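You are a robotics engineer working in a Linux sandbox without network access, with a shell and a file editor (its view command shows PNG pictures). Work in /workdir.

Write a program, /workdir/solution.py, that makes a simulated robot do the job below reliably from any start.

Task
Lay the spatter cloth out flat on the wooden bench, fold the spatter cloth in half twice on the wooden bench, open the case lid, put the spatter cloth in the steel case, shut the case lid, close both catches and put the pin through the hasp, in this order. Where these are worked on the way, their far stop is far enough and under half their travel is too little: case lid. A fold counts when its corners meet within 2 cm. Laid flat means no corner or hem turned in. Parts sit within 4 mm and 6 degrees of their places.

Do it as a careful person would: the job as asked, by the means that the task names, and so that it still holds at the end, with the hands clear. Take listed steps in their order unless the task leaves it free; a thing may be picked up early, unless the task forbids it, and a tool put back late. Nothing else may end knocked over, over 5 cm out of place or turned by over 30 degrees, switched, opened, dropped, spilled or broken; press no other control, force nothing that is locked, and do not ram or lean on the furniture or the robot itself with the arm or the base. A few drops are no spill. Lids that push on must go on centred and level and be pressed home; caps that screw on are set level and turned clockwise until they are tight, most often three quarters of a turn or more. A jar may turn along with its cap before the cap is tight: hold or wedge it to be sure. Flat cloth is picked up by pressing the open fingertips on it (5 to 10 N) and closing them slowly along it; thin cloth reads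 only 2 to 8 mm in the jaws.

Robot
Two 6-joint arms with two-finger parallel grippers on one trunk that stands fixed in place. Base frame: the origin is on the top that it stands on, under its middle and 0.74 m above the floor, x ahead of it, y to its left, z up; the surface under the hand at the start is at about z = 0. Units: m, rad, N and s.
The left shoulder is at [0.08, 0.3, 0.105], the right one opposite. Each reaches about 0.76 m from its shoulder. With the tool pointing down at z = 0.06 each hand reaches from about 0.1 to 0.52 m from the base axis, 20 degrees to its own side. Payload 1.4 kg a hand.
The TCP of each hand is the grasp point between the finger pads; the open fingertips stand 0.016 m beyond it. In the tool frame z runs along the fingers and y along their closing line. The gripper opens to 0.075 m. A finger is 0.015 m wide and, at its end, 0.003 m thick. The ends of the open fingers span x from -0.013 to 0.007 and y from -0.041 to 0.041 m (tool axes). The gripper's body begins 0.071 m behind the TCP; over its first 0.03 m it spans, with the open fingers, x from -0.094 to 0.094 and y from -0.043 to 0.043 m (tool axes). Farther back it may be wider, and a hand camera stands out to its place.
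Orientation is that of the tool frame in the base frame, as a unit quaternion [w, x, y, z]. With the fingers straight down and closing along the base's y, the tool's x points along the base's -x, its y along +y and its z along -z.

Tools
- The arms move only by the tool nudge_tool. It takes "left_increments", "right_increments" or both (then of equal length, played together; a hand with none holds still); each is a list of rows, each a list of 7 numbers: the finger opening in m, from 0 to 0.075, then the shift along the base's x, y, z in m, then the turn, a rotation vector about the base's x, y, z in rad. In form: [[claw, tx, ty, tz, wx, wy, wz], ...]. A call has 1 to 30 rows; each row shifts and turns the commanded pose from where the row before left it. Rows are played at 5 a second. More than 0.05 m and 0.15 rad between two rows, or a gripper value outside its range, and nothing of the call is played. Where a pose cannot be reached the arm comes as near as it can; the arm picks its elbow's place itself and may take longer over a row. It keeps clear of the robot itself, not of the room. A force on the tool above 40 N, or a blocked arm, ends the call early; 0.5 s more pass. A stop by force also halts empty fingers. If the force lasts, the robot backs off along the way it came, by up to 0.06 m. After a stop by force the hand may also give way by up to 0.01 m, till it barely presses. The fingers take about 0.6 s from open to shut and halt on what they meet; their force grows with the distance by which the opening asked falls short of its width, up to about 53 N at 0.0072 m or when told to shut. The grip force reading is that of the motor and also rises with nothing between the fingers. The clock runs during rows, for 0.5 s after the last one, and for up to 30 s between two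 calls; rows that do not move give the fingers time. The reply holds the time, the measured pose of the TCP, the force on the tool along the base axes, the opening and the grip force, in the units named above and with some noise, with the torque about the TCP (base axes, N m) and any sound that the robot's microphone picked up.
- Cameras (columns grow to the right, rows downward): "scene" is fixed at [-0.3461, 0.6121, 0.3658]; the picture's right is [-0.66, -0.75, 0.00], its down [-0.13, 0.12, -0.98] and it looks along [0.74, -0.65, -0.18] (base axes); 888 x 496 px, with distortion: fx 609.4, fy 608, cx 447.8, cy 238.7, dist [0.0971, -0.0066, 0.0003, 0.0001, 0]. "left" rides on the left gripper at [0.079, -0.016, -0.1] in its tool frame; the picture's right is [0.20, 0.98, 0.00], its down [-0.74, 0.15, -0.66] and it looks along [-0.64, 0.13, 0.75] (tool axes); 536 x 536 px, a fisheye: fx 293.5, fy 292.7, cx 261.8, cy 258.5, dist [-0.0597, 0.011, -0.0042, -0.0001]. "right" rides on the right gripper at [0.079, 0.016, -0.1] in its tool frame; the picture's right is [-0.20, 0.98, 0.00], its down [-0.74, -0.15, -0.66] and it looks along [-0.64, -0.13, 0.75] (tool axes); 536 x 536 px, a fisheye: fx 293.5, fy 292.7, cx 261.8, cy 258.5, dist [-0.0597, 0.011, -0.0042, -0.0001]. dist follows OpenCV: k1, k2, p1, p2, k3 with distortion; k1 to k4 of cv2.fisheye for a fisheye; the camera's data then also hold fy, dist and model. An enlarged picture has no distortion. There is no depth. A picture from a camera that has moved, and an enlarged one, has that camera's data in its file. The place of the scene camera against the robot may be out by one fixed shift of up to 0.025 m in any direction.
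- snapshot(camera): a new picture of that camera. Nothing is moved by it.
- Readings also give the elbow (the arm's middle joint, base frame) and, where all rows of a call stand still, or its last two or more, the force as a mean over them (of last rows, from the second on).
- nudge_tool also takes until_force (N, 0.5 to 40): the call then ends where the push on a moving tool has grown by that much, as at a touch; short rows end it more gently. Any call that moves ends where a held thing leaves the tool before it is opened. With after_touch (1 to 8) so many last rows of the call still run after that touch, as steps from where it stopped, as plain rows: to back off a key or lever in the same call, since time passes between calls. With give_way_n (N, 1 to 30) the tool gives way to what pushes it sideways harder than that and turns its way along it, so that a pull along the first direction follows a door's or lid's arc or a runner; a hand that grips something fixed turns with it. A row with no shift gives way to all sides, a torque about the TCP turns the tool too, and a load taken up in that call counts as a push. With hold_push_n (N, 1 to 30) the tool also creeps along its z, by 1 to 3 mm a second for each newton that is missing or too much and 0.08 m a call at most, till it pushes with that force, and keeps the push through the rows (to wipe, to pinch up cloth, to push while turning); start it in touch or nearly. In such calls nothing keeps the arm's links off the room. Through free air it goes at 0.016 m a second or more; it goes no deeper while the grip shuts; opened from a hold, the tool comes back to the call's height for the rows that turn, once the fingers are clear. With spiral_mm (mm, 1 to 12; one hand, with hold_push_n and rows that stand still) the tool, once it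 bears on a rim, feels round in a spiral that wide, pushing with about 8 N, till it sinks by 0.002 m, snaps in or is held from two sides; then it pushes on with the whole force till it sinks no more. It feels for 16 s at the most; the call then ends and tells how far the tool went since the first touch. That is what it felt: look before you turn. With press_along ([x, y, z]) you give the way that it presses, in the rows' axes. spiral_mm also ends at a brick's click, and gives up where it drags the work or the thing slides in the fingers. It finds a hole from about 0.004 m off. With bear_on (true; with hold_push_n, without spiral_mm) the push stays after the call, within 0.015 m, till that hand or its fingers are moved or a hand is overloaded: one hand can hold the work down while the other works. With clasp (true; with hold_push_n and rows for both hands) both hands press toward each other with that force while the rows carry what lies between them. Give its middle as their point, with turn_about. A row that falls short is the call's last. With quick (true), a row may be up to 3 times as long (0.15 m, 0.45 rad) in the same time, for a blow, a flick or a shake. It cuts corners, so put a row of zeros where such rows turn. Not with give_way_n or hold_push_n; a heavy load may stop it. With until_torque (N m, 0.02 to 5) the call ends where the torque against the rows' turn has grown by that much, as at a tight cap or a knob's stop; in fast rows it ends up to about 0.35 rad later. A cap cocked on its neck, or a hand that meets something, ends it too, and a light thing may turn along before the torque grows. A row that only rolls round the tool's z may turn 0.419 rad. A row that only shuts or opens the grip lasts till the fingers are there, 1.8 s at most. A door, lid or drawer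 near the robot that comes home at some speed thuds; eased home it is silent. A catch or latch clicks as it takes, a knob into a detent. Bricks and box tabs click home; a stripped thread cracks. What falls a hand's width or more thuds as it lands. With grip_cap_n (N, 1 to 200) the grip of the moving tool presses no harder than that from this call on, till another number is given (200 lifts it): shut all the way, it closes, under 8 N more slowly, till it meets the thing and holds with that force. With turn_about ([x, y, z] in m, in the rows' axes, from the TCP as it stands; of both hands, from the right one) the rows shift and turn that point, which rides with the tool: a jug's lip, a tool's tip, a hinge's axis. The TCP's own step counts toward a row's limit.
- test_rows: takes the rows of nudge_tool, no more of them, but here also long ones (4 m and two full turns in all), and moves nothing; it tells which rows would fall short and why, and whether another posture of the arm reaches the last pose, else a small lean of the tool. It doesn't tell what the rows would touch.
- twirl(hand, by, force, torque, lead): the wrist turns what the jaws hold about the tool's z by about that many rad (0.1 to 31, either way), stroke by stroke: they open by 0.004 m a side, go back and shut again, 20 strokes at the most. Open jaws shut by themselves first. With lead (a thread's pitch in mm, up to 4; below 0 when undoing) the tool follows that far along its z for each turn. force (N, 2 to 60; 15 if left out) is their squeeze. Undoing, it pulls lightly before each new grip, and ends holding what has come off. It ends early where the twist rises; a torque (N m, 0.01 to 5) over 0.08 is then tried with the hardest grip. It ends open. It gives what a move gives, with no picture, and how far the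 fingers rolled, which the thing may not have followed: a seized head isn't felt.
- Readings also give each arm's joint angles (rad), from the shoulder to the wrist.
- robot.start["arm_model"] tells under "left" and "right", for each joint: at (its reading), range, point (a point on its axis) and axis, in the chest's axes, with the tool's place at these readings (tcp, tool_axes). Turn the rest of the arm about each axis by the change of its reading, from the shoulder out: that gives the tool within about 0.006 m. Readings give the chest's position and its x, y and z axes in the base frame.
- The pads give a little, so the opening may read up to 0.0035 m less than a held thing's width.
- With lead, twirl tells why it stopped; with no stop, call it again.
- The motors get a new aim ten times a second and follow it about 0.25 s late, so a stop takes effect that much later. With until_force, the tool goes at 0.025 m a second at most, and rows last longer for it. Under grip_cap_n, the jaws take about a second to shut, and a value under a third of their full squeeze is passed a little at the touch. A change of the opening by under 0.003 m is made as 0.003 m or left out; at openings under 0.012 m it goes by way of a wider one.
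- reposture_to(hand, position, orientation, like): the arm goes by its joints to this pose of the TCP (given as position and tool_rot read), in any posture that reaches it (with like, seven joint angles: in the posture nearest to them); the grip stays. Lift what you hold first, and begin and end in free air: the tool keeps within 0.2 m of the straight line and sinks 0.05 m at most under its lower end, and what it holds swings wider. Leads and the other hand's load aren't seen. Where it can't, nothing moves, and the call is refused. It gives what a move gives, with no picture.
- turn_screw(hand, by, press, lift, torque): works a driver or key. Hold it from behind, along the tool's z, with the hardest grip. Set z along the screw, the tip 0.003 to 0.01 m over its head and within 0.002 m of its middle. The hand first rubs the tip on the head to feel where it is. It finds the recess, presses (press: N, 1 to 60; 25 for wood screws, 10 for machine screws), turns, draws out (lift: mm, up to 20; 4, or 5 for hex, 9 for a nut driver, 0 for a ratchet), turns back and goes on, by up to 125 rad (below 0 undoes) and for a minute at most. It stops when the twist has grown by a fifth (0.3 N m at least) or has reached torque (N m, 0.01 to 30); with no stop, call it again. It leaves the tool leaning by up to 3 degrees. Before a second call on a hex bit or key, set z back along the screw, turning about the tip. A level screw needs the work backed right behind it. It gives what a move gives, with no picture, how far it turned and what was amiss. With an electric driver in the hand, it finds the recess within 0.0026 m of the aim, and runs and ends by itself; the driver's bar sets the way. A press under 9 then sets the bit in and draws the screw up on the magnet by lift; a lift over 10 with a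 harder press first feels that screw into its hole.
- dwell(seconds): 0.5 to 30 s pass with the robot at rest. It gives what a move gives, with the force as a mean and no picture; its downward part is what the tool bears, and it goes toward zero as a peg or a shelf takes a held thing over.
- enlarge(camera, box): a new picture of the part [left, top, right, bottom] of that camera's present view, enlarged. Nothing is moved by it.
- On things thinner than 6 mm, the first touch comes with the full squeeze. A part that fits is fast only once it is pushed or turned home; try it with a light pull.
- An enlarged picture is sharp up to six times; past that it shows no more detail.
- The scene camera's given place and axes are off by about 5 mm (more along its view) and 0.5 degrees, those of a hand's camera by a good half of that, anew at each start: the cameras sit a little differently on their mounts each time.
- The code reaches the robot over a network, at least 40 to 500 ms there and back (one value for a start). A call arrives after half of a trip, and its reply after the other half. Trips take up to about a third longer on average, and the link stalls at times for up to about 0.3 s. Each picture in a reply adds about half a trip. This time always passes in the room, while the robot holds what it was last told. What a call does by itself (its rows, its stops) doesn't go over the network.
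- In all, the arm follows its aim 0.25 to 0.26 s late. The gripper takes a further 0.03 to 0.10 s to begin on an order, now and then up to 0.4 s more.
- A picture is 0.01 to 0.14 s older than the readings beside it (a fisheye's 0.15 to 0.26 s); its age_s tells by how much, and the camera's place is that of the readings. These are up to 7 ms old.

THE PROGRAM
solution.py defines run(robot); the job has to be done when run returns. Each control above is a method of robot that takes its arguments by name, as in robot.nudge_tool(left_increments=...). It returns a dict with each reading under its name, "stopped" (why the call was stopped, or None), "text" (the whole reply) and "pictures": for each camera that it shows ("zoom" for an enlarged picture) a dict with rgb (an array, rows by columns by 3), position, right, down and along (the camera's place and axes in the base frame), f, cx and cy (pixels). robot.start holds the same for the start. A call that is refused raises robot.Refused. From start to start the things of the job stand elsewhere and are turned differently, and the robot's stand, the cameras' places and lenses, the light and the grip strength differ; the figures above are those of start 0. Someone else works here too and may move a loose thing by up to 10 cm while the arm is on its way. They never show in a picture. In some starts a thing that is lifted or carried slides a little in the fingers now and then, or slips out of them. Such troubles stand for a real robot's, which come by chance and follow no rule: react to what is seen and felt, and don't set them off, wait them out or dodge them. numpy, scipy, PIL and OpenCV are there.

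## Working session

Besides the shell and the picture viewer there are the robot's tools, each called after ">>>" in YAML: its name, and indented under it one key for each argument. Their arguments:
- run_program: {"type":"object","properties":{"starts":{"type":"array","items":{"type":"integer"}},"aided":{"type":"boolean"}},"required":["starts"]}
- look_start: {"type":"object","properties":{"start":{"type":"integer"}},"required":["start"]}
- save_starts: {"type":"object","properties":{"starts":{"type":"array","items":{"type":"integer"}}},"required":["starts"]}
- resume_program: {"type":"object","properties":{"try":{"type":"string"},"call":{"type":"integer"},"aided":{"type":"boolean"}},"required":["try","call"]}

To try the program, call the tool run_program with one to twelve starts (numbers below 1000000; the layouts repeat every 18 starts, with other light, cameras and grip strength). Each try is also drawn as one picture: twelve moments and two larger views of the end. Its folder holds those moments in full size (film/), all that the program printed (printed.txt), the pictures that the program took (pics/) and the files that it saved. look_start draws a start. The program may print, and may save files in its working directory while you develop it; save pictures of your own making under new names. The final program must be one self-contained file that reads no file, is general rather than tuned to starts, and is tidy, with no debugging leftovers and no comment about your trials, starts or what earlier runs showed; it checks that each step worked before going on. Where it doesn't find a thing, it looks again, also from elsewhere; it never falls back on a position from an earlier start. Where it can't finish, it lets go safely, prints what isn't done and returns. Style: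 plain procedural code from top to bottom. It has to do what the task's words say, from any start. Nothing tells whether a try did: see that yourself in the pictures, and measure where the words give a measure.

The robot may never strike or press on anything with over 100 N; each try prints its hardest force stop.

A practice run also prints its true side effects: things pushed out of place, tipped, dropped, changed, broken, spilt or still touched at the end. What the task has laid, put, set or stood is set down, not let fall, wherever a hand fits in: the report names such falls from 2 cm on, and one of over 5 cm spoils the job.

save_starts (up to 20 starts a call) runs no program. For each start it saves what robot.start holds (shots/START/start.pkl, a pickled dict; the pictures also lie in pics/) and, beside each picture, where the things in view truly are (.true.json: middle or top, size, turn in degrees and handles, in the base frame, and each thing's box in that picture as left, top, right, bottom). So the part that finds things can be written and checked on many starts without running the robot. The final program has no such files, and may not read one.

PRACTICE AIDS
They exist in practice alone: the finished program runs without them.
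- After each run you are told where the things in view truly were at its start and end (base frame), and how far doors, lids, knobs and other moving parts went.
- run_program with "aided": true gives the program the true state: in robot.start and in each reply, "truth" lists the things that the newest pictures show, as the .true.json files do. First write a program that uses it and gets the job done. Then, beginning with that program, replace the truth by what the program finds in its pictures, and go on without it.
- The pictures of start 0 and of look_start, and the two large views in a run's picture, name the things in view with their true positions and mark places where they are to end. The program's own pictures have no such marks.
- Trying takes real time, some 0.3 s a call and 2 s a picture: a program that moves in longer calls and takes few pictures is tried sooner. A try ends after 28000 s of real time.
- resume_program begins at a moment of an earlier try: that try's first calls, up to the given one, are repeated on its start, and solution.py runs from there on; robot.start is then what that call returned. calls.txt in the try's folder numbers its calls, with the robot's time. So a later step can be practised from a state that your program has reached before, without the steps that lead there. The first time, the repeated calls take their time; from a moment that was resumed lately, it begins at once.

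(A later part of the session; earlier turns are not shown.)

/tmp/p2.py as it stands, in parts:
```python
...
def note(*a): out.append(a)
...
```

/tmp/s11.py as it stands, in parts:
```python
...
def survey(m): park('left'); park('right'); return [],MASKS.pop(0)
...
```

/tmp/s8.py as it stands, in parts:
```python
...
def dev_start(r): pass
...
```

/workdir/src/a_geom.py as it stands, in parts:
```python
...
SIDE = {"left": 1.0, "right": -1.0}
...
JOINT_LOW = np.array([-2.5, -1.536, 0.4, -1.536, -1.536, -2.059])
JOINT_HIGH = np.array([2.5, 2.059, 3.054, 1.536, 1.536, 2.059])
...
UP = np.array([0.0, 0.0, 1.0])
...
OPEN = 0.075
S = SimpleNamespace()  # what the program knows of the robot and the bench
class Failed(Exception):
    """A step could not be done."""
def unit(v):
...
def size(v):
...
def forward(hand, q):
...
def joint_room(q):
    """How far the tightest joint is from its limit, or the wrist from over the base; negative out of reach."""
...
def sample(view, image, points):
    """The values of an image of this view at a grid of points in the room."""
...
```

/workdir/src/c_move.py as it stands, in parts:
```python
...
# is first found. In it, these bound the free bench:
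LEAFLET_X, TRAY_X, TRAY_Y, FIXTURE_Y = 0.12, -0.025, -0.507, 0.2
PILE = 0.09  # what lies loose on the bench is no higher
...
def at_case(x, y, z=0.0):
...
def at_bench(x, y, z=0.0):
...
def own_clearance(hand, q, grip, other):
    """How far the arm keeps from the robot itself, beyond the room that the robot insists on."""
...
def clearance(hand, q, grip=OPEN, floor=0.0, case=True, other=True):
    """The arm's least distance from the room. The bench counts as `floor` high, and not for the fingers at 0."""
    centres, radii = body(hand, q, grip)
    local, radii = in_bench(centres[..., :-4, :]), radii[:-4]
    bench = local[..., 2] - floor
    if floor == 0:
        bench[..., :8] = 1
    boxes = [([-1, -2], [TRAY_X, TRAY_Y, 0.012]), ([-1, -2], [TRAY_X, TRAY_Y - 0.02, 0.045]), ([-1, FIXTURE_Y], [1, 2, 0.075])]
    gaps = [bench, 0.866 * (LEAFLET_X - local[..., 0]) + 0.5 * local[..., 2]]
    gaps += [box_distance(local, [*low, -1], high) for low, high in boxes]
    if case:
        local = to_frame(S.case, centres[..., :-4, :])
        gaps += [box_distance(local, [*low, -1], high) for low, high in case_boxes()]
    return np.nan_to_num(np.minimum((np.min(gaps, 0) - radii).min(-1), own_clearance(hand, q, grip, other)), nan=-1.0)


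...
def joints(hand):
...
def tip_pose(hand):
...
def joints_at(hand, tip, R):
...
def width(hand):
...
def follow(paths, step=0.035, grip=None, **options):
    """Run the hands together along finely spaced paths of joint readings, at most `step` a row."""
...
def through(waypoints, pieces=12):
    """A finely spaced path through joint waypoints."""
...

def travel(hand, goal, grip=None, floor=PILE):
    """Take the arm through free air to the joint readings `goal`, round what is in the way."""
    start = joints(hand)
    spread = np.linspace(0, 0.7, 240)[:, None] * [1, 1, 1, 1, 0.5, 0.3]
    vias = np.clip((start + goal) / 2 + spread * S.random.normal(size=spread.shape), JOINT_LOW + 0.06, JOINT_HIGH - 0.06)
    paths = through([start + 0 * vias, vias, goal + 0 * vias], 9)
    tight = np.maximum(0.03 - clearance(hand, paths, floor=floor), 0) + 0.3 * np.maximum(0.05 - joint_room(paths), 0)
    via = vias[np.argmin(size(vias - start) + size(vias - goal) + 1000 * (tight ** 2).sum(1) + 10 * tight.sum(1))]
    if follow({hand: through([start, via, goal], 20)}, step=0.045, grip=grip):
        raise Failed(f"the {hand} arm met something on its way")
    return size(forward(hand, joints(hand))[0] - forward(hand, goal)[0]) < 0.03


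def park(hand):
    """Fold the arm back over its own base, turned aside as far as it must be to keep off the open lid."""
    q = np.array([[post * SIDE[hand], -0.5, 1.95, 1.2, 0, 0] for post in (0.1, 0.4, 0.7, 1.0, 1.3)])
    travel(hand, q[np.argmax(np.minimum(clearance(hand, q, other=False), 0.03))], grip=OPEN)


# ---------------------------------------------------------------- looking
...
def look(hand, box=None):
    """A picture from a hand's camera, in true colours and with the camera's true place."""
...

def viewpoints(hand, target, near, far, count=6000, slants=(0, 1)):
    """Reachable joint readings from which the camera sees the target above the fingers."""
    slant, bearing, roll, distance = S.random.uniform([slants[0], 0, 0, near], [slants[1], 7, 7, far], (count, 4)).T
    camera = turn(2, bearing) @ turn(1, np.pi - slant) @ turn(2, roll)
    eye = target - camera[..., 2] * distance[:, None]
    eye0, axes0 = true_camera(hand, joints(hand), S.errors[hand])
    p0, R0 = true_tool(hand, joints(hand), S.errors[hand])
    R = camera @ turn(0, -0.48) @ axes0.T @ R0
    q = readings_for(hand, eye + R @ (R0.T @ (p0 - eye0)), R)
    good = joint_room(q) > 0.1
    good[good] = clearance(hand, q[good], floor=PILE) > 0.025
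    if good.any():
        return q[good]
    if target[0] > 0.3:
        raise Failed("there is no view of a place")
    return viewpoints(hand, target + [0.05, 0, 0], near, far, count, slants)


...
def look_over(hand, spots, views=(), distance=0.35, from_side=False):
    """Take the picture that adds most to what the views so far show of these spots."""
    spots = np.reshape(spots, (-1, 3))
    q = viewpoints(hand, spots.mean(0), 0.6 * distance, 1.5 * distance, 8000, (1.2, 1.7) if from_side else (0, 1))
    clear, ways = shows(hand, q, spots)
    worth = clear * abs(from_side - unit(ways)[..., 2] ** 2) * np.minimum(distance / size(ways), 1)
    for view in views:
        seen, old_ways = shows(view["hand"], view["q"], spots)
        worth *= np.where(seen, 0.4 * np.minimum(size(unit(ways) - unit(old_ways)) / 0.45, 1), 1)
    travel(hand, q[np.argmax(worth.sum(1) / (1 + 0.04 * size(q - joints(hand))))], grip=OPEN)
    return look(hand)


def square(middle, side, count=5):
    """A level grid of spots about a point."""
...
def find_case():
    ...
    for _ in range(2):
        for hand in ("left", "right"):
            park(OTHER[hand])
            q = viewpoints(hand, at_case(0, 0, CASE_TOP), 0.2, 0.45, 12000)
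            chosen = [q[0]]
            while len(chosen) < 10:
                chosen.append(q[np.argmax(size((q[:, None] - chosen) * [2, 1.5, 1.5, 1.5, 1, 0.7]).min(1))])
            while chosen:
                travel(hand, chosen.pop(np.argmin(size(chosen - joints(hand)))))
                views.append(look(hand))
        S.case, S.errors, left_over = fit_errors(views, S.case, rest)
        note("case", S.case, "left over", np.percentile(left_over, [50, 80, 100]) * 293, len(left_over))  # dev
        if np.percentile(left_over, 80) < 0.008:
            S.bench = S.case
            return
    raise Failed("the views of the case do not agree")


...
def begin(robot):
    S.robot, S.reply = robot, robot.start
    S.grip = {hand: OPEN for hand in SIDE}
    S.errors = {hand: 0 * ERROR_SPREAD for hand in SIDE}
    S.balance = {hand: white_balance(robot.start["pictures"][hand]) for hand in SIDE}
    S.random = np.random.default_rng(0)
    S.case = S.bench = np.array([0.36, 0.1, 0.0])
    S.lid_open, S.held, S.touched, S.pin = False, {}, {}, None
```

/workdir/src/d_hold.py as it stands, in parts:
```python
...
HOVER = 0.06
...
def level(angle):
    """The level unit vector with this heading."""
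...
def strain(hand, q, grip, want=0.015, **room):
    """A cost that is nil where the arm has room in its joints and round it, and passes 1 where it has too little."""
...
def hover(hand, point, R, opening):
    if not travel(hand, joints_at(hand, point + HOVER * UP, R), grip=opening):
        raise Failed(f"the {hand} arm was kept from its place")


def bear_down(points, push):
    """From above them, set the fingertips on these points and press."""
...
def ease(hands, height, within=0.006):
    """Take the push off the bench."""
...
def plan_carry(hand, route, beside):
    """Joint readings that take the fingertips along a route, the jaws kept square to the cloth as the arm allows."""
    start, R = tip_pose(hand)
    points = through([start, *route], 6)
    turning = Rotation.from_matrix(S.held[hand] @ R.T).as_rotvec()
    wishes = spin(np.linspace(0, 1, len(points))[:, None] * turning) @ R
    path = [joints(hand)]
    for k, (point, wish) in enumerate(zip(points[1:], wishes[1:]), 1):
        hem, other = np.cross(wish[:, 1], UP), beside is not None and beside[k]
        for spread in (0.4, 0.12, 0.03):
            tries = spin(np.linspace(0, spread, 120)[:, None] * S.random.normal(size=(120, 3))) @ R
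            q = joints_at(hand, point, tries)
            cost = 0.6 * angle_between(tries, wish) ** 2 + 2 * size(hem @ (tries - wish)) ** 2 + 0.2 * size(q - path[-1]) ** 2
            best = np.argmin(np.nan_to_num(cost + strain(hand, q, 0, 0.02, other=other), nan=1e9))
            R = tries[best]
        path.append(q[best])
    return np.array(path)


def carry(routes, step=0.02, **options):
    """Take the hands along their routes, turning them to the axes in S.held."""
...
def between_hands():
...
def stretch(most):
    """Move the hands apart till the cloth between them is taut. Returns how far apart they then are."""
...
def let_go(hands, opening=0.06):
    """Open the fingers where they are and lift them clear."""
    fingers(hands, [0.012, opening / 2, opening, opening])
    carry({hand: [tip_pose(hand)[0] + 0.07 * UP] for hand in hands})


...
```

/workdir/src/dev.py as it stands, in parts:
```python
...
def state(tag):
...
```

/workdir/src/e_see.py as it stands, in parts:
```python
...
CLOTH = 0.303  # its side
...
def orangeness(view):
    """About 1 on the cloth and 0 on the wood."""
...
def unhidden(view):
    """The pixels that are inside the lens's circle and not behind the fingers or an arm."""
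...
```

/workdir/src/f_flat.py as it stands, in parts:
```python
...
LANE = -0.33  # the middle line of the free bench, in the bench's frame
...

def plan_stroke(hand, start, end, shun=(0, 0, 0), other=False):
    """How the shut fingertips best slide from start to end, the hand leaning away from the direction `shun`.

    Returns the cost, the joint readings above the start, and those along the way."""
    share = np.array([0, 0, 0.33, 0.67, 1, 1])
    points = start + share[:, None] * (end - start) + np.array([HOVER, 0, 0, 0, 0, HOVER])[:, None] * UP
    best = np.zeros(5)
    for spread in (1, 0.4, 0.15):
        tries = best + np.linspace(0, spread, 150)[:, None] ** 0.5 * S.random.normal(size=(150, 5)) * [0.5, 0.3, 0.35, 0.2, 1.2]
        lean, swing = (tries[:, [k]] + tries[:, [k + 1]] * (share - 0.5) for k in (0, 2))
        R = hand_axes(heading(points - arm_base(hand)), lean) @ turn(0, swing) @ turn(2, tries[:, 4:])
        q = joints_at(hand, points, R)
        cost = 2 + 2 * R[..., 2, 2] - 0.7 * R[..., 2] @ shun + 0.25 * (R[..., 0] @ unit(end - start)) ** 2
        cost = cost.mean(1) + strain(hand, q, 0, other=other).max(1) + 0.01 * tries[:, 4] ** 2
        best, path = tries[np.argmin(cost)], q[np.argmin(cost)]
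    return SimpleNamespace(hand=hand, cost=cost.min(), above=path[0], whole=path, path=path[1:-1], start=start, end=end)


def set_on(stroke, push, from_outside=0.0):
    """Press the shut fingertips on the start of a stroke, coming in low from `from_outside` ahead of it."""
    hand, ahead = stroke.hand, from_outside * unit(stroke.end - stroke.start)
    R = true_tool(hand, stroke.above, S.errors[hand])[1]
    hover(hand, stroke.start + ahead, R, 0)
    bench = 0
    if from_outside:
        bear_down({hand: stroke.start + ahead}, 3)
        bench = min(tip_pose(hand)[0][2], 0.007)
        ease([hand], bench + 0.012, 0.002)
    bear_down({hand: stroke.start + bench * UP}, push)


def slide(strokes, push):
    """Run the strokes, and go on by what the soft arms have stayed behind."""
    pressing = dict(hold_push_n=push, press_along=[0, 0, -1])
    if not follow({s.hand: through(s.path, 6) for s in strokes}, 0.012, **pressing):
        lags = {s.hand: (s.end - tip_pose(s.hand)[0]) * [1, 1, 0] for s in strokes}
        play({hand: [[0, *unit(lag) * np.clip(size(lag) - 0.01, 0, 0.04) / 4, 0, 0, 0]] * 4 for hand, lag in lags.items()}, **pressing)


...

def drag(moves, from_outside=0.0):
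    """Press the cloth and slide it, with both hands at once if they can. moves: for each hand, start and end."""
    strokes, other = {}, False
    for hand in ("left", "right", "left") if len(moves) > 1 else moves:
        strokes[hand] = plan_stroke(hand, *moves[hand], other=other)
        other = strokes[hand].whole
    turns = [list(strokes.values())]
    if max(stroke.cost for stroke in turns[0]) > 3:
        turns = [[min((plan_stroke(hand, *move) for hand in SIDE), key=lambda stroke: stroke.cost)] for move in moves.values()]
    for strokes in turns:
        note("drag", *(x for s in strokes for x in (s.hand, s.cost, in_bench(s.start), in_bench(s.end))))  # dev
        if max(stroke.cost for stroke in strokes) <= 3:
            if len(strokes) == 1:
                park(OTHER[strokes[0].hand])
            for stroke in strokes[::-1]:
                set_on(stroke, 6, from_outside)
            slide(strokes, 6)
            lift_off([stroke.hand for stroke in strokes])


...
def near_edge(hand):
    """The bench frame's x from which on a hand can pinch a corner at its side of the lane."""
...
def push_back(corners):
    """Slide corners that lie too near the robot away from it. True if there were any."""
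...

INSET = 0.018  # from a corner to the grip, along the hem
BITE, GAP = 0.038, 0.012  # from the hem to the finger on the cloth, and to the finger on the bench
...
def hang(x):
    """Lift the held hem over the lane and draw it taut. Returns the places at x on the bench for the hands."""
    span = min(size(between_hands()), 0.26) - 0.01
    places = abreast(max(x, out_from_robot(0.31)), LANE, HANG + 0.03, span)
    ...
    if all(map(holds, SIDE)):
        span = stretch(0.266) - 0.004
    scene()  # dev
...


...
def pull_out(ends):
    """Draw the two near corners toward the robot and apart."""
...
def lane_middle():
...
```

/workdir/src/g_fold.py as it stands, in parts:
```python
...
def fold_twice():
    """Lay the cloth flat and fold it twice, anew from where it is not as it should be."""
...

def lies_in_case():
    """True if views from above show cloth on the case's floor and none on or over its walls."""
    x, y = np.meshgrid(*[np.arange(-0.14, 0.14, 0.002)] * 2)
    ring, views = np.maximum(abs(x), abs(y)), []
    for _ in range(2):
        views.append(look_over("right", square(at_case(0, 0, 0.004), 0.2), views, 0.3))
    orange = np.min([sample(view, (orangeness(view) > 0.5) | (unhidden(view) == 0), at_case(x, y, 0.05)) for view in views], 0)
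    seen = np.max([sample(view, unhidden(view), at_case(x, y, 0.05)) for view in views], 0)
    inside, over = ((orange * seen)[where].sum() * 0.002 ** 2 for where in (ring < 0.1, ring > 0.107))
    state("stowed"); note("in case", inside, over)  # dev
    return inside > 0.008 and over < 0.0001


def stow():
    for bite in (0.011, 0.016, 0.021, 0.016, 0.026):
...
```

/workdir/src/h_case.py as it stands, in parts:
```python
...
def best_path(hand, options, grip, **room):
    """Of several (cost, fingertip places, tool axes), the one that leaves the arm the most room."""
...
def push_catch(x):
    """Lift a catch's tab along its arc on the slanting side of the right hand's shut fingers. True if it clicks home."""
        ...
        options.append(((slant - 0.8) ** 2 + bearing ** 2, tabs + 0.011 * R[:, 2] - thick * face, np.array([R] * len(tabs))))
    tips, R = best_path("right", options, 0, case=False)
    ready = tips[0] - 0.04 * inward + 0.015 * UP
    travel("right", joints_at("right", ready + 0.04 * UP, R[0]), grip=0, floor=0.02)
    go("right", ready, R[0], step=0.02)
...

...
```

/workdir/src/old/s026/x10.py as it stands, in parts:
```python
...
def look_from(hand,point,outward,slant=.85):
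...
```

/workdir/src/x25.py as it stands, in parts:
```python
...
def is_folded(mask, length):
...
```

View /workdir/dev/a.png

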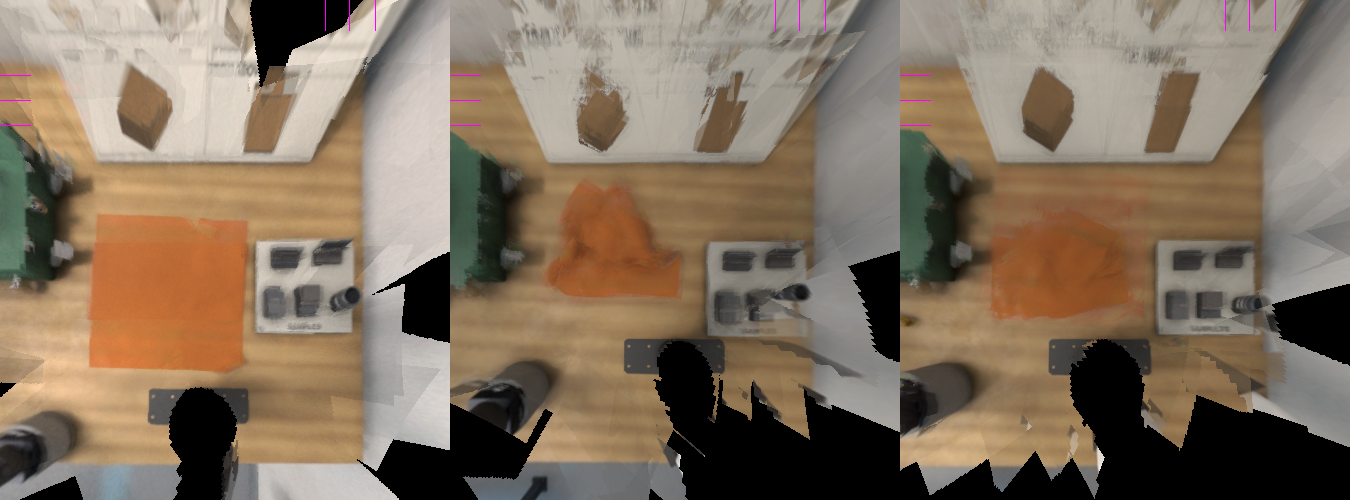

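```bash
cd /workdir; cat src/i_pin.py | grep -n "travel\|look_over\|hover(" 
```

```text
55:            for pin in pins_in(look_over(hand, square([x, y, 0], 0.2), distance=0.3)):
94:    travel(hand, joints_at(hand, tip + 0.05 * UP, R), grip=0.03, floor=0.03)
116:    travel(hand, joints_at(hand, tip + 0.05 * UP, R), floor=0.025)
211:    travel("left", q[np.argmax(worth)])
266:    travel("right", joints_at("right", tip + 0.035 * UP, R), floor=0.025)
```

```bash
cd /workdir; mkdir -p src/old/r047; cp src/[a-z]_*.py src/old/r047/; python3 - <<'E'
import re
def sub(f,a,b,n=1):
    s=open('src/'+f).read(); assert s.count(a)>=1,(f,a); assert n==0 or s.count(a)==n,(f,a,s.count(a)); open('src/'+f,'w').write(s.replace(a,b))
sub('c_move.py',"LEAFLET_X, TRAY_X, TRAY_Y, FIXTURE_Y = 0.12, -0.025, -0.507, 0.2","LEAFLET_X, TRAY_X, TRAY_Y, FIXTURE_Y, WALL_X, WALL_Y = 0.12, -0.025, -0.507, 0.2, 0.3, -0.71")
sub('c_move.py',"gaps = [bench, 0.866 * (LEAFLET_X - local[..., 0]) + 0.5 * local[..., 2]]","gaps = [bench, 0.866 * (LEAFLET_X - local[..., 0]) + 0.5 * local[..., 2], WALL_X - local[..., 0], local[..., 1] - WALL_Y]")
s=open('src/c_move.py').read()
a=s.index('def travel('); b=s.index('def park(')
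s=s[:a]+'''def travel(hand, goal, grip=None, floor=PILE):
    """Take the arm through free air to the joint readings `goal`, round what is in the way."""
    spread = np.linspace(0, 0.7, 240)[:, None] * [1, 1, 1, 1, 0.5, 0.3]
    for _ in range(3):
        start = joints(hand)
        vias = np.clip((start + goal) / 2 + spread * S.random.normal(size=spread.shape), JOINT_LOW + 0.06, JOINT_HIGH - 0.06)
        paths = through([start + 0 * vias, vias, goal + 0 * vias], 9)
        tight = np.maximum(0.03 - clearance(hand, paths, floor=floor), 0) + 0.3 * np.maximum(0.05 - joint_room(paths), 0)
        legs = np.stack([size(vias - start), size(vias - goal)], -1)
        via = vias[np.argmin(legs.sum(1) + ((1000 * tight ** 2 + 10 * tight) * np.maximum(legs, 1).repeat(9, 1)).sum(1))]
        if follow({hand: through([start, via, goal], 20)}, step=0.045, grip=grip):
            raise Failed(f"the {hand} arm met something on its way")
        if size(forward(hand, joints(hand))[0] - forward(hand, goal)[0]) < 0.03:
            return
        note("SHORT", hand, joints(hand), goal, own_clearance(hand, joints(hand), width(hand), True))  # dev
    raise Failed(f"the {hand} arm was kept from its place")


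'''+s[b:]
open('src/c_move.py','w').write(s)
sub('c_move.py','''def viewpoints(hand''','''def look_from(hand, q):
    """A picture from these joint readings, or from as near to them as the arm gets."""
    with contextlib.suppress(Failed):
        travel(hand, q, grip=OPEN)
    return look(hand)


def viewpoints(hand''')
sub('c_move.py','''    travel(hand, q[np.argmax(worth.sum(1) / (1 + 0.04 * size(q - joints(hand))))], grip=OPEN)
    return look(hand)
''','''    return look_from(hand, q[np.argmax(worth.sum(1) / (1 + 0.04 * size(q - joints(hand))))])
''')
sub('c_move.py','''                travel(hand, chosen.pop(np.argmin(size(chosen - joints(hand)))))
                views.append(look(hand))
''','''                views.append(look_from(hand, chosen.pop(np.argmin(size(chosen - joints(hand))))))
''')
sub('c_move.py',"S.case = S.bench = np.array([0.36, 0.1, 0.0])","S.case = S.bench = np.array([0.32, 0.2, 0.0])  # till the case is found, the walls count as being near")
sub('d_hold.py','''    if not travel(hand, joints_at(hand, point + HOVER * UP, R), grip=opening):
        raise Failed(f"the {hand} arm was kept from its place")
''','''    travel(hand, joints_at(hand, point + HOVER * UP, R), grip=opening)
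''')
sub('d_hold.py',"strain(hand, q, 0, 0.02, other=other)","strain(hand, q, S.grip[hand], 0.02, other=other)")
sub('d_hold.py','''    carry({hand: [tip_pose(hand)[0] + 0.07 * UP] for hand in hands})
''','''    aims = {hand: tip_pose(hand)[0] + 0.07 * UP for hand in hands}
    carry({hand: [aim] for hand, aim in aims.items()})
    for hand, aim in aims.items():
        if tip_pose(hand)[0][2] < aim[2] - 0.03:  # the robot stops both hands when one comes too near to its base
            carry({hand: [aim + [0.03, 0, 0]]})
''')
sub('f_flat.py','''def plan_stroke(hand, start, end, shun=(0, 0, 0), other=False):
    """How the shut fingertips best slide from start to end, the hand leaning away from the direction `shun`.

    Returns the cost, the joint readings above the start, and those along the way."""
    share = np.array([0, 0, 0.33, 0.67, 1, 1])
    points = start + share[:, None] * (end - start) + np.array([HOVER, 0, 0, 0, 0, HOVER])[:, None] * UP
''','''def plan_stroke(hand, run_up, start, end, shun=(0, 0, 0), other=False):
    """How the shut fingertips best slide from start to end, the hand leaning away from the direction `shun`.

    They come down so far ahead of the start as `run_up` says, and go back to it just above the bench."""
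    share, landing = np.array([0, 0, 0, 0.33, 0.67, 1, 1]), start + run_up * unit(end - start)
    points = np.r_[[landing + HOVER * UP, landing], start + share[2:-1, None] * (end - start), [end + HOVER * UP]]
''')
sub('f_flat.py',"above=path[0], whole=path, path=path[1:-1], start=start, end=end)","whole=path, path=path[2:-1], landing=landing, start=start, end=end)")
s=open('src/f_flat.py').read()
a=s.index('def set_on('); b=s.index('def slide(')
s=s[:a]+'''def set_on(stroke, push):
    """Press the shut fingertips on the start of a stroke."""
    hand, bench = stroke.hand, 0
    travel(hand, stroke.whole[0], grip=0)
    if size(stroke.landing - stroke.start) > 0:
        bear_down({hand: stroke.landing}, 3)
        bench = min(tip_pose(hand)[0][2], 0.007)
        ease([hand], bench + 0.012, 0.002)
    bear_down({hand: stroke.start + bench * UP}, push)


'''+s[b:]
open('src/f_flat.py','w').write(s)
sub('f_flat.py',"def drag(moves, from_outside=0.0):","def drag(moves, run_up=0.0):")
sub('f_flat.py',"plan_stroke(hand, *moves[hand], other=other)","plan_stroke(hand, run_up, *moves[hand], other=other)")
sub('f_flat.py',"plan_stroke(hand, *move) for","plan_stroke(hand, run_up, *move) for")
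sub('f_flat.py',"set_on(stroke, 6, from_outside)","set_on(stroke, 6)")
sub('f_flat.py',"INSET = 0.018  # from a corner to the grip, along the hem","INSET = 0.028  # from a corner to the grip, along the hem; nearer to it the pinch leaves the corner curled")
sub('f_flat.py',"span = min(size(between_hands()), 0.26) - 0.01","span = min(size(between_hands()) - 0.01, CLOTH - 2 * INSET - 0.017)")
sub('f_flat.py',"span = stretch(0.266) - 0.004","span = stretch(CLOTH - 2 * INSET) - 0.004")
s=open('src/g_fold.py').read()
a=s.index('def lies_in_case('); b=s.index('def stow(')
s=s[:a]+'''def lies_in_case():
    """True if views from above show cloth on the case's floor and none on or over its walls."""
    x, y = np.meshgrid(*[np.arange(-0.14, 0.14, 0.002)] * 2)
    ring, points, views = np.maximum(abs(x), abs(y)), at_case(x, y, 0.05), []
    while len(views) < 2 or len(views) < 5 and np.any(seen, 0)[ring < 0.1].mean() < 0.85:
        views.append(look_over("right", square(at_case(0, 0, 0.004), 0.2), views, 0.3))
        seen = [sample(view, unhidden(view), points) > 0.99 for view in views]
    bare = np.any([clear & (sample(view, orangeness(view), points) < 0.5) for view, clear in zip(views, seen)], 0)
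    inside, over = ((np.any(seen, 0) & ~bare)[where].sum() * 0.002 ** 2 for where in (ring < 0.1, ring > 0.107))
    state("stowed"); note("in case", inside, over, np.any(seen, 0)[ring < 0.1].mean())  # dev
    return inside > 0.008 and over < 0.0001


'''+s[b:]
open('src/g_fold.py','w').write(s)
E
grep -n "def sample" -A12 src/a_geom.py; sed -n 85,125p src/i_pin.py; sed -n 203,215p src/i_pin.py; grep -n "settle/\|push_catch" runs/047_start206/log.txt | tail -14 | cut -c1-200
```

```text
168:def sample(view, image, points):
169-    """The values of an image of this view at a grid of points in the room."""
170-    uv = project(view, points).astype(np.float32)
171-    return cv2.remap(image.astype(np.float32), uv[..., 0], uv[..., 1], cv2.INTER_LINEAR)
    """A hand's place and axes for a grip across the pin, so far `along` it from its head."""
    R = hand_axes(heading(way) + skew, lean)
    return (head + along * way + 0.005 * R[..., 0]) * [1, 1, 0] + 0.01 * abs(lean) * UP, R


def take_pin(hand, pin, grip):
    """Close a hand on the pin, at the place that `grip` gives for it, and lift it. True if it is then held."""
    tip, R = grip(pin.head, pin.way)
    park(OTHER[hand])
    travel(hand, joints_at(hand, tip + 0.05 * UP, R), grip=0.03, floor=0.03)
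    seen = pin_seen(hand, pin)
    if seen is None or seen.way @ pin.way < 0.9:
        return False
    tip, R = grip(seen.head, seen.way)
    go(hand, tip + 0.02 * UP, R, step=0.02)
    settle({hand: tip + 0.018 * UP}, 0.001)
    shift([hand], -0.016 * UP, 0.008)
    settle({hand: tip + 0.001 * UP}, 0.0015)
    fingers([hand], [0.024, 0.018, 0.012, 0.006, 0, 0, 0])
    S.held[hand] = tip_pose(hand)[1]
    look(hand)  # dev
    shift([hand], 0.05 * UP, 0.015)
    return holds_pin(hand)


def holds_pin(hand):
    return S.grip[hand] == 0 and 0.002 < width(hand) < 0.02


def set_down(hand, tip, R):
    """Lay the held pin on the bench."""
    travel(hand, joints_at(hand, tip + 0.05 * UP, R), floor=0.025)
    go(hand, tip + 0.014 * UP, R, step=0.015)
    settle({hand: tip + 0.012 * UP}, 0.002)
    shift([hand], -0.01 * UP, 0.006)
    settle({hand: tip + 0.001 * UP}, 0.002)
    fingers([hand], [0.012, 0.018, 0.024, 0.03])
    shift([hand], 0.07 * UP, 0.02)


def move_pin(pin, heads, ways, costs):
    q = viewpoints("left", hole, 0.18, 0.36, 16000, (0.7, 1.3))
    clear, ways = shows("left", q, hole + np.array([[0, 0, 0], [0, 0, 0.015]]))
    sight = to_frame(S.case, hole - np.linspace(0, 1, 30)[:, None] * ways[:, :1])
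    handle = box_distance(sight, [-0.052, -0.072, 0], [0.052, -0.058, 0.088]).min(1)
    other = unit((hole - true_camera("right", joints("right"), S.errors["right"])[0]) * [1, 1, 0])
    across = abs(np.cross(unit(ways[:, 0] * [1, 1, 0]), other)[:, 2])
    worth = clear.all(1) * np.clip(handle / 0.02, 0, 1) * across / (0.3 + size(ways[:, 0]))
    note("watch", worth.max(), across[np.argmax(worth)], ways[np.argmax(worth), 0])  # dev
    travel("left", q[np.argmax(worth)])


def aim_pin():
    """Set the hanging pin upright over the hole, as both cameras show them. Returns the hole as the left one sees it."""
826:[573 t=1017 w=2171]     close_catches/push_catch r 9 tip [-0.074,-0.1386,0.0415] F [-0.2,-1.5,-0.5] M [0.01,0.04,0.06] w 0 44.7 
827:[574 t=1018 w=2172]     close_catches/push_catch/shift r 1 tip [-0.074,-0.1346,0.0439] F [-0.7,0.0,-0.3] M [0.03,0.03,-0.01] w 0 44.5  heard: click
828:[575 t=1020 w=2174]     close_catches/push_catch/shift r 3 tip [-0.0739,-0.1873,0.076] F [1.2,0.9,-0.9] M [0.0,-0.03,-0.02] w 0 44.8 
829:[576 t=1020 w=2175]   view 130 None run/close_catches/push_catch [[0.07,0.051,0.007],[0.072,0.053,0.014],[0.082,0.048,0.014],[0.069,0.04,0.005]] 0.27 0.026
832:[577 t=1023 w=2180]     close_catches/push_catch/travel r 12 tip [0.0687,-0.2113,0.0678] F [-2.5,0.3,-0.3] M [0.08,-0.01,-0.04] w 0 44.8 
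833:[578 t=1025 w=2181]     close_catches/push_catch/go r 3 tip [0.0713,-0.2143,0.0219] F [1.0,0.0,1.2] M [0.01,0.08,0.02] w 0 44.5 
834:[579 t=1026 w=2183]     close_catches/push_catch/go r 3 tip [0.066,-0.1838,0.0034] F [-0.5,0.3,0.3] M [-0.01,0.02,0.05] w 0 0.1 stopped in row 3 (right hand): the force on the tool passed its limi
835:[580 t=1027 w=2183]     close_catches/push_catch/settle r 1 tip [0.0675,-0.1766,0.0052] F [-2.4,-3.3,2.1] M [0.08,0.03,0.05] w 0 0.3  stops so far: 1, the hardest at 40 N
836:[581 t=1028 w=2185]     close_catches/push_catch/settle r 1 tip [0.0669,-0.1768,0.0049] F [-2.7,-2.9,1.5] M [0.11,-0.08,0.03] w 0 0.2  stops so far: 1, the hardest at 40 N
837:[582 t=1029 w=2186]     close_catches/push_catch/settle r 1 tip [0.0669,-0.177,0.0045] F [-3.1,-4.7,1.9] M [0.12,-0.05,0.04] w 0 0.8  stops so far: 1, the hardest at 40 N
838:[583 t=1030 w=2188]     close_catches/push_catch/settle r 1 tip [0.0666,-0.177,0.0042] F [-2.8,-3.9,2.6] M [0.12,-0.04,0.03] w 0 0.6  stops so far: 1, the hardest at 40 N
839:[584 t=1032 w=2192]     close_catches/push_catch r 9 tip [0.0676,-0.1463,0.0389] F [-2.7,-3.2,0.2] M [0.1,-0.02,0.02] w 0 0.5  heard: click stops so far: 1, the hardest at 40 N
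840:[585 t=1034 w=2194]     close_catches/push_catch/shift r 3 tip [0.0698,-0.191,0.072] F [-0.5,-0.1,-1.4] M [0.01,-0.03,0.02] w 0 0.1  stops so far: 1, the hardest at 40 N
841:[586 t=1034 w=2195]   view 131 None run/close_catches/push_catch [[0.07,0.051,0.007],[0.072,0.053,0.014],[0.082,0.048,0.014],[0.069,0.04,0.005]] 0.27 0.026
```

```bash
cd /workdir; for s in 198 199 201 204 205 211 215; do grep "push_catch/go\|push_catch/settle" runs/047_start$s/log.txt | sed 's/.*push_catch\/\([a-z]*\) r [0-9]* tip \[[^,]*,\([^ ]*\)\] F \([^ ]*\).*/\1 \2 \3/' | awk '{printf "%s %s; ", substr($1,1,1), $2}'; echo; done
```

```text
g -0.2046,0.0242; g -0.163,0.0099; g -0.2133,0.0229; g -0.1785,0.0046; s -0.1783,0.0039; s -0.1784,0.0035; s -0.1782,0.0033; s -0.1788,0.0032; 
g -0.2037,0.0282; g -0.1635,0.0107; s -0.1636,0.0087; s -0.1633,0.0109; g -0.2126,0.0232; g -0.1765,0.006; s -0.177,0.0056; s -0.1763,0.0053; s -0.1768,0.0044; s -0.1773,0.0038; 
g -0.2046,0.0244; g -0.1634,0.0134; s -0.1639,0.0098; g -0.2128,0.0223; g -0.1752,0.0041; s -0.1744,0.0042; 
g -0.2036,0.0244; g -0.1652,0.0118; s -0.163,0.0105; g -0.2137,0.0234; g -0.1756,0.0062; s -0.1751,0.006; s -0.1752,0.006; s -0.1749,0.0041; s -0.1752,0.0038; 
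g -0.205,0.025; g -0.1635,0.0109; g -0.2121,0.0243; g -0.1767,0.0044; s -0.1768,0.0039; s -0.1767,0.0036; s -0.1765,0.003; s -0.1759,0.0029; 
g -0.2015,0.0278; g -0.1656,0.0066; s -0.1614,0.0122; s -0.1617,0.0117; s -0.1619,0.0117; s -0.1634,0.0102; g -0.212,0.0218; g -0.1779,0.0014; s -0.1778,0.0007; s -0.1781,0.0014; s -0.1783,0.0008; s -0.1785,0.0013; 
g -0.2101,0.0238; g -0.1773,0.0019; s -0.1777,0.0018; s -0.1778,0.0028; s -0.178,0.0026; s -0.1782,0.0025; g -0.2102,0.0223; g -0.177,0.0026; s -0.1772,0.0026; s -0.1775,0.0026; s -0.1774,0.0034; s -0.1777,0.0035; 
```

```bash
cd /workdir; python3 - <<'E'
s=open('src/h_case.py').read()
a='''    tips, R = best_path("right", options, 0, case=False)
    ready ='''
assert a in s
s=s.replace(a,'''    tips, R = best_path("right", options, 0, case=False)
    tips[:, 2] = np.maximum(tips[:, 2], 0.009)
    ready =''')
open('src/h_case.py','w').write(s)
E
cat > src/x28.py <<'E'


STARTS = [198, 199, 201, 202, 204, 205, 206, 207, 210, 211, 214, 215]
def fold_second():
    mask = survey(lane_middle())[1]; state('fold1'); is_folded(mask, CLOTH); return True
def main(robot):
    global LIMIT, INSET
    LIMIT = 470
    _ne = near_edge
    dev_start(robot)
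    INSET = [0.028, 0.036][(STARTS.index(D.start) if D.start in STARTS else 0) % 2]; note('INSET', INSET)
    S.near = {hand: near_edge(hand) for hand in SIDE}
    fold_twice(); note('END')
E
python3 dev/mk.py x28 47; cat /tmp/g.py | head -30; timeout 500 python3 /tmp/g.py /tmp/s11.py 1 2>&1 | tail -15
```

```text
exec(open('/workdir/dev/fake.py').read().split("if __name__")[0])
exec(compile(open('/workdir/solution.py').read(),'/workdir/solution.py','exec')); os.chdir('/tmp')
import re
cal=pickle.load(open('/workdir/dev/cal2.pkl','rb'))
for n in map(int,sys.argv[2:]):
    TXT.clear(); f=Fake(n); f.truth.append(dict(name='steel case',top=[*CS[n],0],yaw=0)); D.case0=None; robot=Proxy(f); begin(robot); D.start=n
    S.case=S.bench=np.array([*CS[n],0.]); S.errors={h:np.array(cal[n if n in cal else 0][h]) for h in SIDE}
    for h in SIDE: park(h)
    S.near={h:near_edge(h) for h in SIDE}
    t=time.time()
    try: exec(open(sys.argv[1]).read())
    except Exception: traceback.print_exc()
    print(n,'sim',round(f.t),'cpu',round(time.time()-t))
    for l in TXT:
        if '    ' not in l[:32] and not re.search('view|span|pinched|corner_near|bottom|STATE|pin\\?',l): print(re.sub(r'^\[[^]]*\]','',l)[:150])
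 carry left room 0.165 clear 0.02475 jump 0.03324 z [0.12,-0.23,-0.97] y [0.99,0.13,0.09]
 carry right room 0.1571 clear 0.02475 jump 0.05068 z [-0.12,-0.06,-0.99] y [-0.99,-0.01,0.12]
 carry left room 0.1469 clear 0.02475 jump 0.02998 z [0.25,-0.27,-0.93] y [0.97,0.15,0.21]
 carry right room 0.1871 clear 0.02475 jump 0.04889 z [-0.07,-0.06,-1.0] y [-1.0,-0.01,0.08]
 JOB st
 take_packet 0.02553 0.75 [0.05,0.6808,-0.7308] 0.011
 on_edge right -16
 closed 0.004
 carry right room 0.1309 clear 0.01464 jump 0.1678 z [0.39,0.05,-0.92] y [0.02,1.0,0.07]
 carry right room 0.1309 clear 0.06 jump 0.2528 z [0.1,0.42,-0.9] y [0.0,0.9,0.43]
 carry right room 0.1488 clear 0.02011 jump 0.03446 z [0.12,0.5,-0.86] y [0.01,0.86,0.51]
 carry right room 0.1461 clear 0.02011 jump 0.03703 z [0.08,0.23,-0.97] y [-0.0,0.97,0.23]
 carry right room 0.1473 clear 0.01474 jump 0.0909 z [0.05,0.02,-1.0] y [-0.03,1.0,0.02]
 lean [0.0654,0.0514,-0.9965]
 carry right room 0.1344 clear 0.01474 jump 0.235 z [0.01,0.26,-0.97] y [0.0,0.97,0.26]
```

```bash
cd /workdir; cat /tmp/s11.py; cat > /tmp/s12.py <<'E'
ends={h:dict(point=at_bench(-.12,LANE+SIDE[h]*.12),inward=level(-SIDE[h]*np.pi/4),seen=True,rough=0) for h in SIDE}
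pull_out(ends)
drag({'right':(at_bench(-.1,-.3),at_bench(0,-.3))})
push_back({h:at_bench(-.25,LANE+SIDE[h]*.15) for h in SIDE})
let_go(SIDE)
S.lid_open=True
note(lies_in_case())
S.lid_open=False
push_catch(.07)
E
timeout 500 python3 /tmp/g.py /tmp/s12.py 1 8 2>&1 | tail -30
```

```text
def holds(h): return True
_w=width
WID=[.004]
def width(h): return max(_w(h),WID[0])
def fakemask(x0,x1,y0,y1):
    m=np.zeros((len(MAP_X),len(MAP_Y)),np.uint8); m[np.ix_((MAP_X>x0)&(MAP_X<x1),(MAP_Y>y0)&(MAP_Y<y1))]=1; return m
_h=hems_about; _e=on_edge
def hems_about(v,w,i,o,at): _h(v,w,i,o,at); return (.152,.152) if at==.03 else (.08,.084) if at==.06 else ((.1,.1) if tip_pose("left")[0][2]>.04 else (.131,.131)) if at<0 else (.12,.12)
def on_edge(v,e,i):
    try: _e(v,e,i)
    except Failed: pass
    return e
def true_corners(): return np.array([at_bench(out_from_robot(.37),-.25)]*4)
look('right'); S.trim=dict.fromkeys(SIDE,0.); S.tilt=dict(left=.03,right=-.06)
x0=min(out_from_robot(.445),.105)-.21
MASKS=[fakemask(x0,x0+.155,-.44,-.24),fakemask(x0,x0+.155,-.485,-.175),fakemask(x0,x0+.155,-.485,-.175),fakemask(out_from_robot(.22),out_from_robot(.38),-.425,-.265),fakemask(x0,x0+.155,-.485,-.175)]
def survey(m): park('left'); park('right'); return [],MASKS.pop(0)
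_rr=raise_ridge; OK=[False,True]
def raise_ridge(p,w): _rr(p,w); return OK.pop(0)
def stretch(m): return .26
for name,job in dict(f1=lambda:fold_first(fakemask(x0-.06,x0+.243,-.483,-.18)),f2=lambda:print(fold_second()),
   op=lambda:(WID.__setitem__(0,.0023),unfold(),WID.__setitem__(0,.004)), 
   st=lambda:(setattr(S,'lid_open',True),lay_in_case(take_packet(fakemask(out_from_robot(.22),out_from_robot(.38),-.425,-.265),.011)))).items():
    note('JOB',name); job(); park('left'); park('right')
                                   ~~~~~~^^^^^^
KeyError: 'left'
Traceback (most recent call last):
  File "/tmp/g.py", line 11, in <module>
    try: exec(open(sys.argv[1]).read())
         ~~~~^^^^^^^^^^^^^^^^^^^^^^^^^^
  File "<string>", line 5, in <module>
  File "/workdir/solution.py", line 830, in let_go
    carry({hand: [aim] for hand, aim in aims.items()})
    ~~~~~^^^^^^^^^^^^^^^^^^^^^^^^^^^^^^^^^^^^^^^^^^^^^
  File "/workdir/solution.py", line 795, in carry
    paths[hand] = plan_carry(hand, routes[hand], paths.get(OTHER[hand]))
                  ~~~~~~~~~~^^^^^^^^^^^^^^^^^^^^^^^^^^^^^^^^^^^^^^^^^^^^
  File "/workdir/solution.py", line 776, in plan_carry
    turning = Rotation.from_matrix(S.held[hand] @ R.T).as_rotvec()
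                                   ~~~~~~^^^^^^
KeyError: 'left'
LIMIT left [-1.2017  0.9661  0.451   1.5802  0.0477  0.3312] [ 0.2332 -0.13    0.1076]
LIMIT left [-1.2017  0.9661  0.451   1.5802  0.0477  0.3312] [ 0.2332 -0.13    0.1076]
LIMIT left [-1.2017  0.9661  0.451   1.5802  0.0477  0.3312] [ 0.2332 -0.13    0.1076]
LIMIT left [-1.2017  0.9661  0.451   1.5802  0.0477  0.3312] [ 0.2332 -0.13    0.1076]
LIMIT left [-1.2017  0.9661  0.451   1.5802  0.0477  0.3312] [ 0.2332 -0.13    0.1076]
1 sim 95 cpu 2
 drag left -0.08766 [-0.1052,-0.2248,0.0] [-0.1402,-0.199,0.0] right -0.04301 [-0.1052,-0.4352,0.0] [-0.1402,-0.461,0.0]
 drag right 0.01852 [-0.1,-0.3,0.0] [0.0,-0.3,0.0]
 drag left 0.07546 [-0.188,-0.21,0.0] [-0.086,-0.21,0.0] right 0.1261 [-0.188,-0.45,0.0] [-0.086,-0.45,0.0]
8 sim 91 cpu 2
 drag left -0.1043 [-0.1052,-0.2248,0.0] [-0.1402,-0.199,0.0] right 0.00826 [-0.1052,-0.4352,0.0] [-0.135,-0.461,0.0]
 drag right 0.01243 [-0.1,-0.3,0.0] [0.0,-0.3,0.0]
 drag left 0.01178 [-0.188,-0.21,0.0] [-0.076,-0.21,0.0] right 0.2791 [-0.188,-0.45,0.0] [-0.076,-0.45,0.0]
```

```bash
cd /workdir; sed -i 's/^let_go(SIDE)/S.held={h:tip_pose(h)[1] for h in SIDE}; let_go(SIDE)/' /tmp/s12.py; timeout 500 python3 /tmp/g.py /tmp/s12.py 8 2>&1 | tail -12
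```

```text
                 ~~~~~~~~~^^^^^^^^^^^^^^^^^^^^^^^^^^^^^^^^^^^^^^^^^^^^^^^^^^^^^^^^
  File "/workdir/solution.py", line 580, in look_over
    q = viewpoints(hand, spots.mean(0), 0.6 * distance, 1.5 * distance, 8000, (1.2, 1.7) if from_side else (0, 1))
  File "/workdir/solution.py", line 557, in viewpoints
    raise Failed("there is no view of a place")
Failed: there is no view of a place
8 sim 98 cpu 4
 drag left -0.1043 [-0.1052,-0.2248,0.0] [-0.1402,-0.199,0.0] right 0.00826 [-0.1052,-0.4352,0.0] [-0.135,-0.461,0.0]
 drag right 0.01243 [-0.1,-0.3,0.0] [0.0,-0.3,0.0]
 drag left 0.01178 [-0.188,-0.21,0.0] [-0.076,-0.21,0.0] right 0.2791 [-0.188,-0.45,0.0] [-0.076,-0.45,0.0]
 carry left room 0.1269 clear 0.01507 jump 0.05734 z [0.27,-0.17,-0.95] y [0.96,0.11,0.26]
 carry right room 0.1412 clear 0.01507 jump 0.05933 z [0.19,0.03,-0.98] y [-0.75,0.65,-0.12]
```

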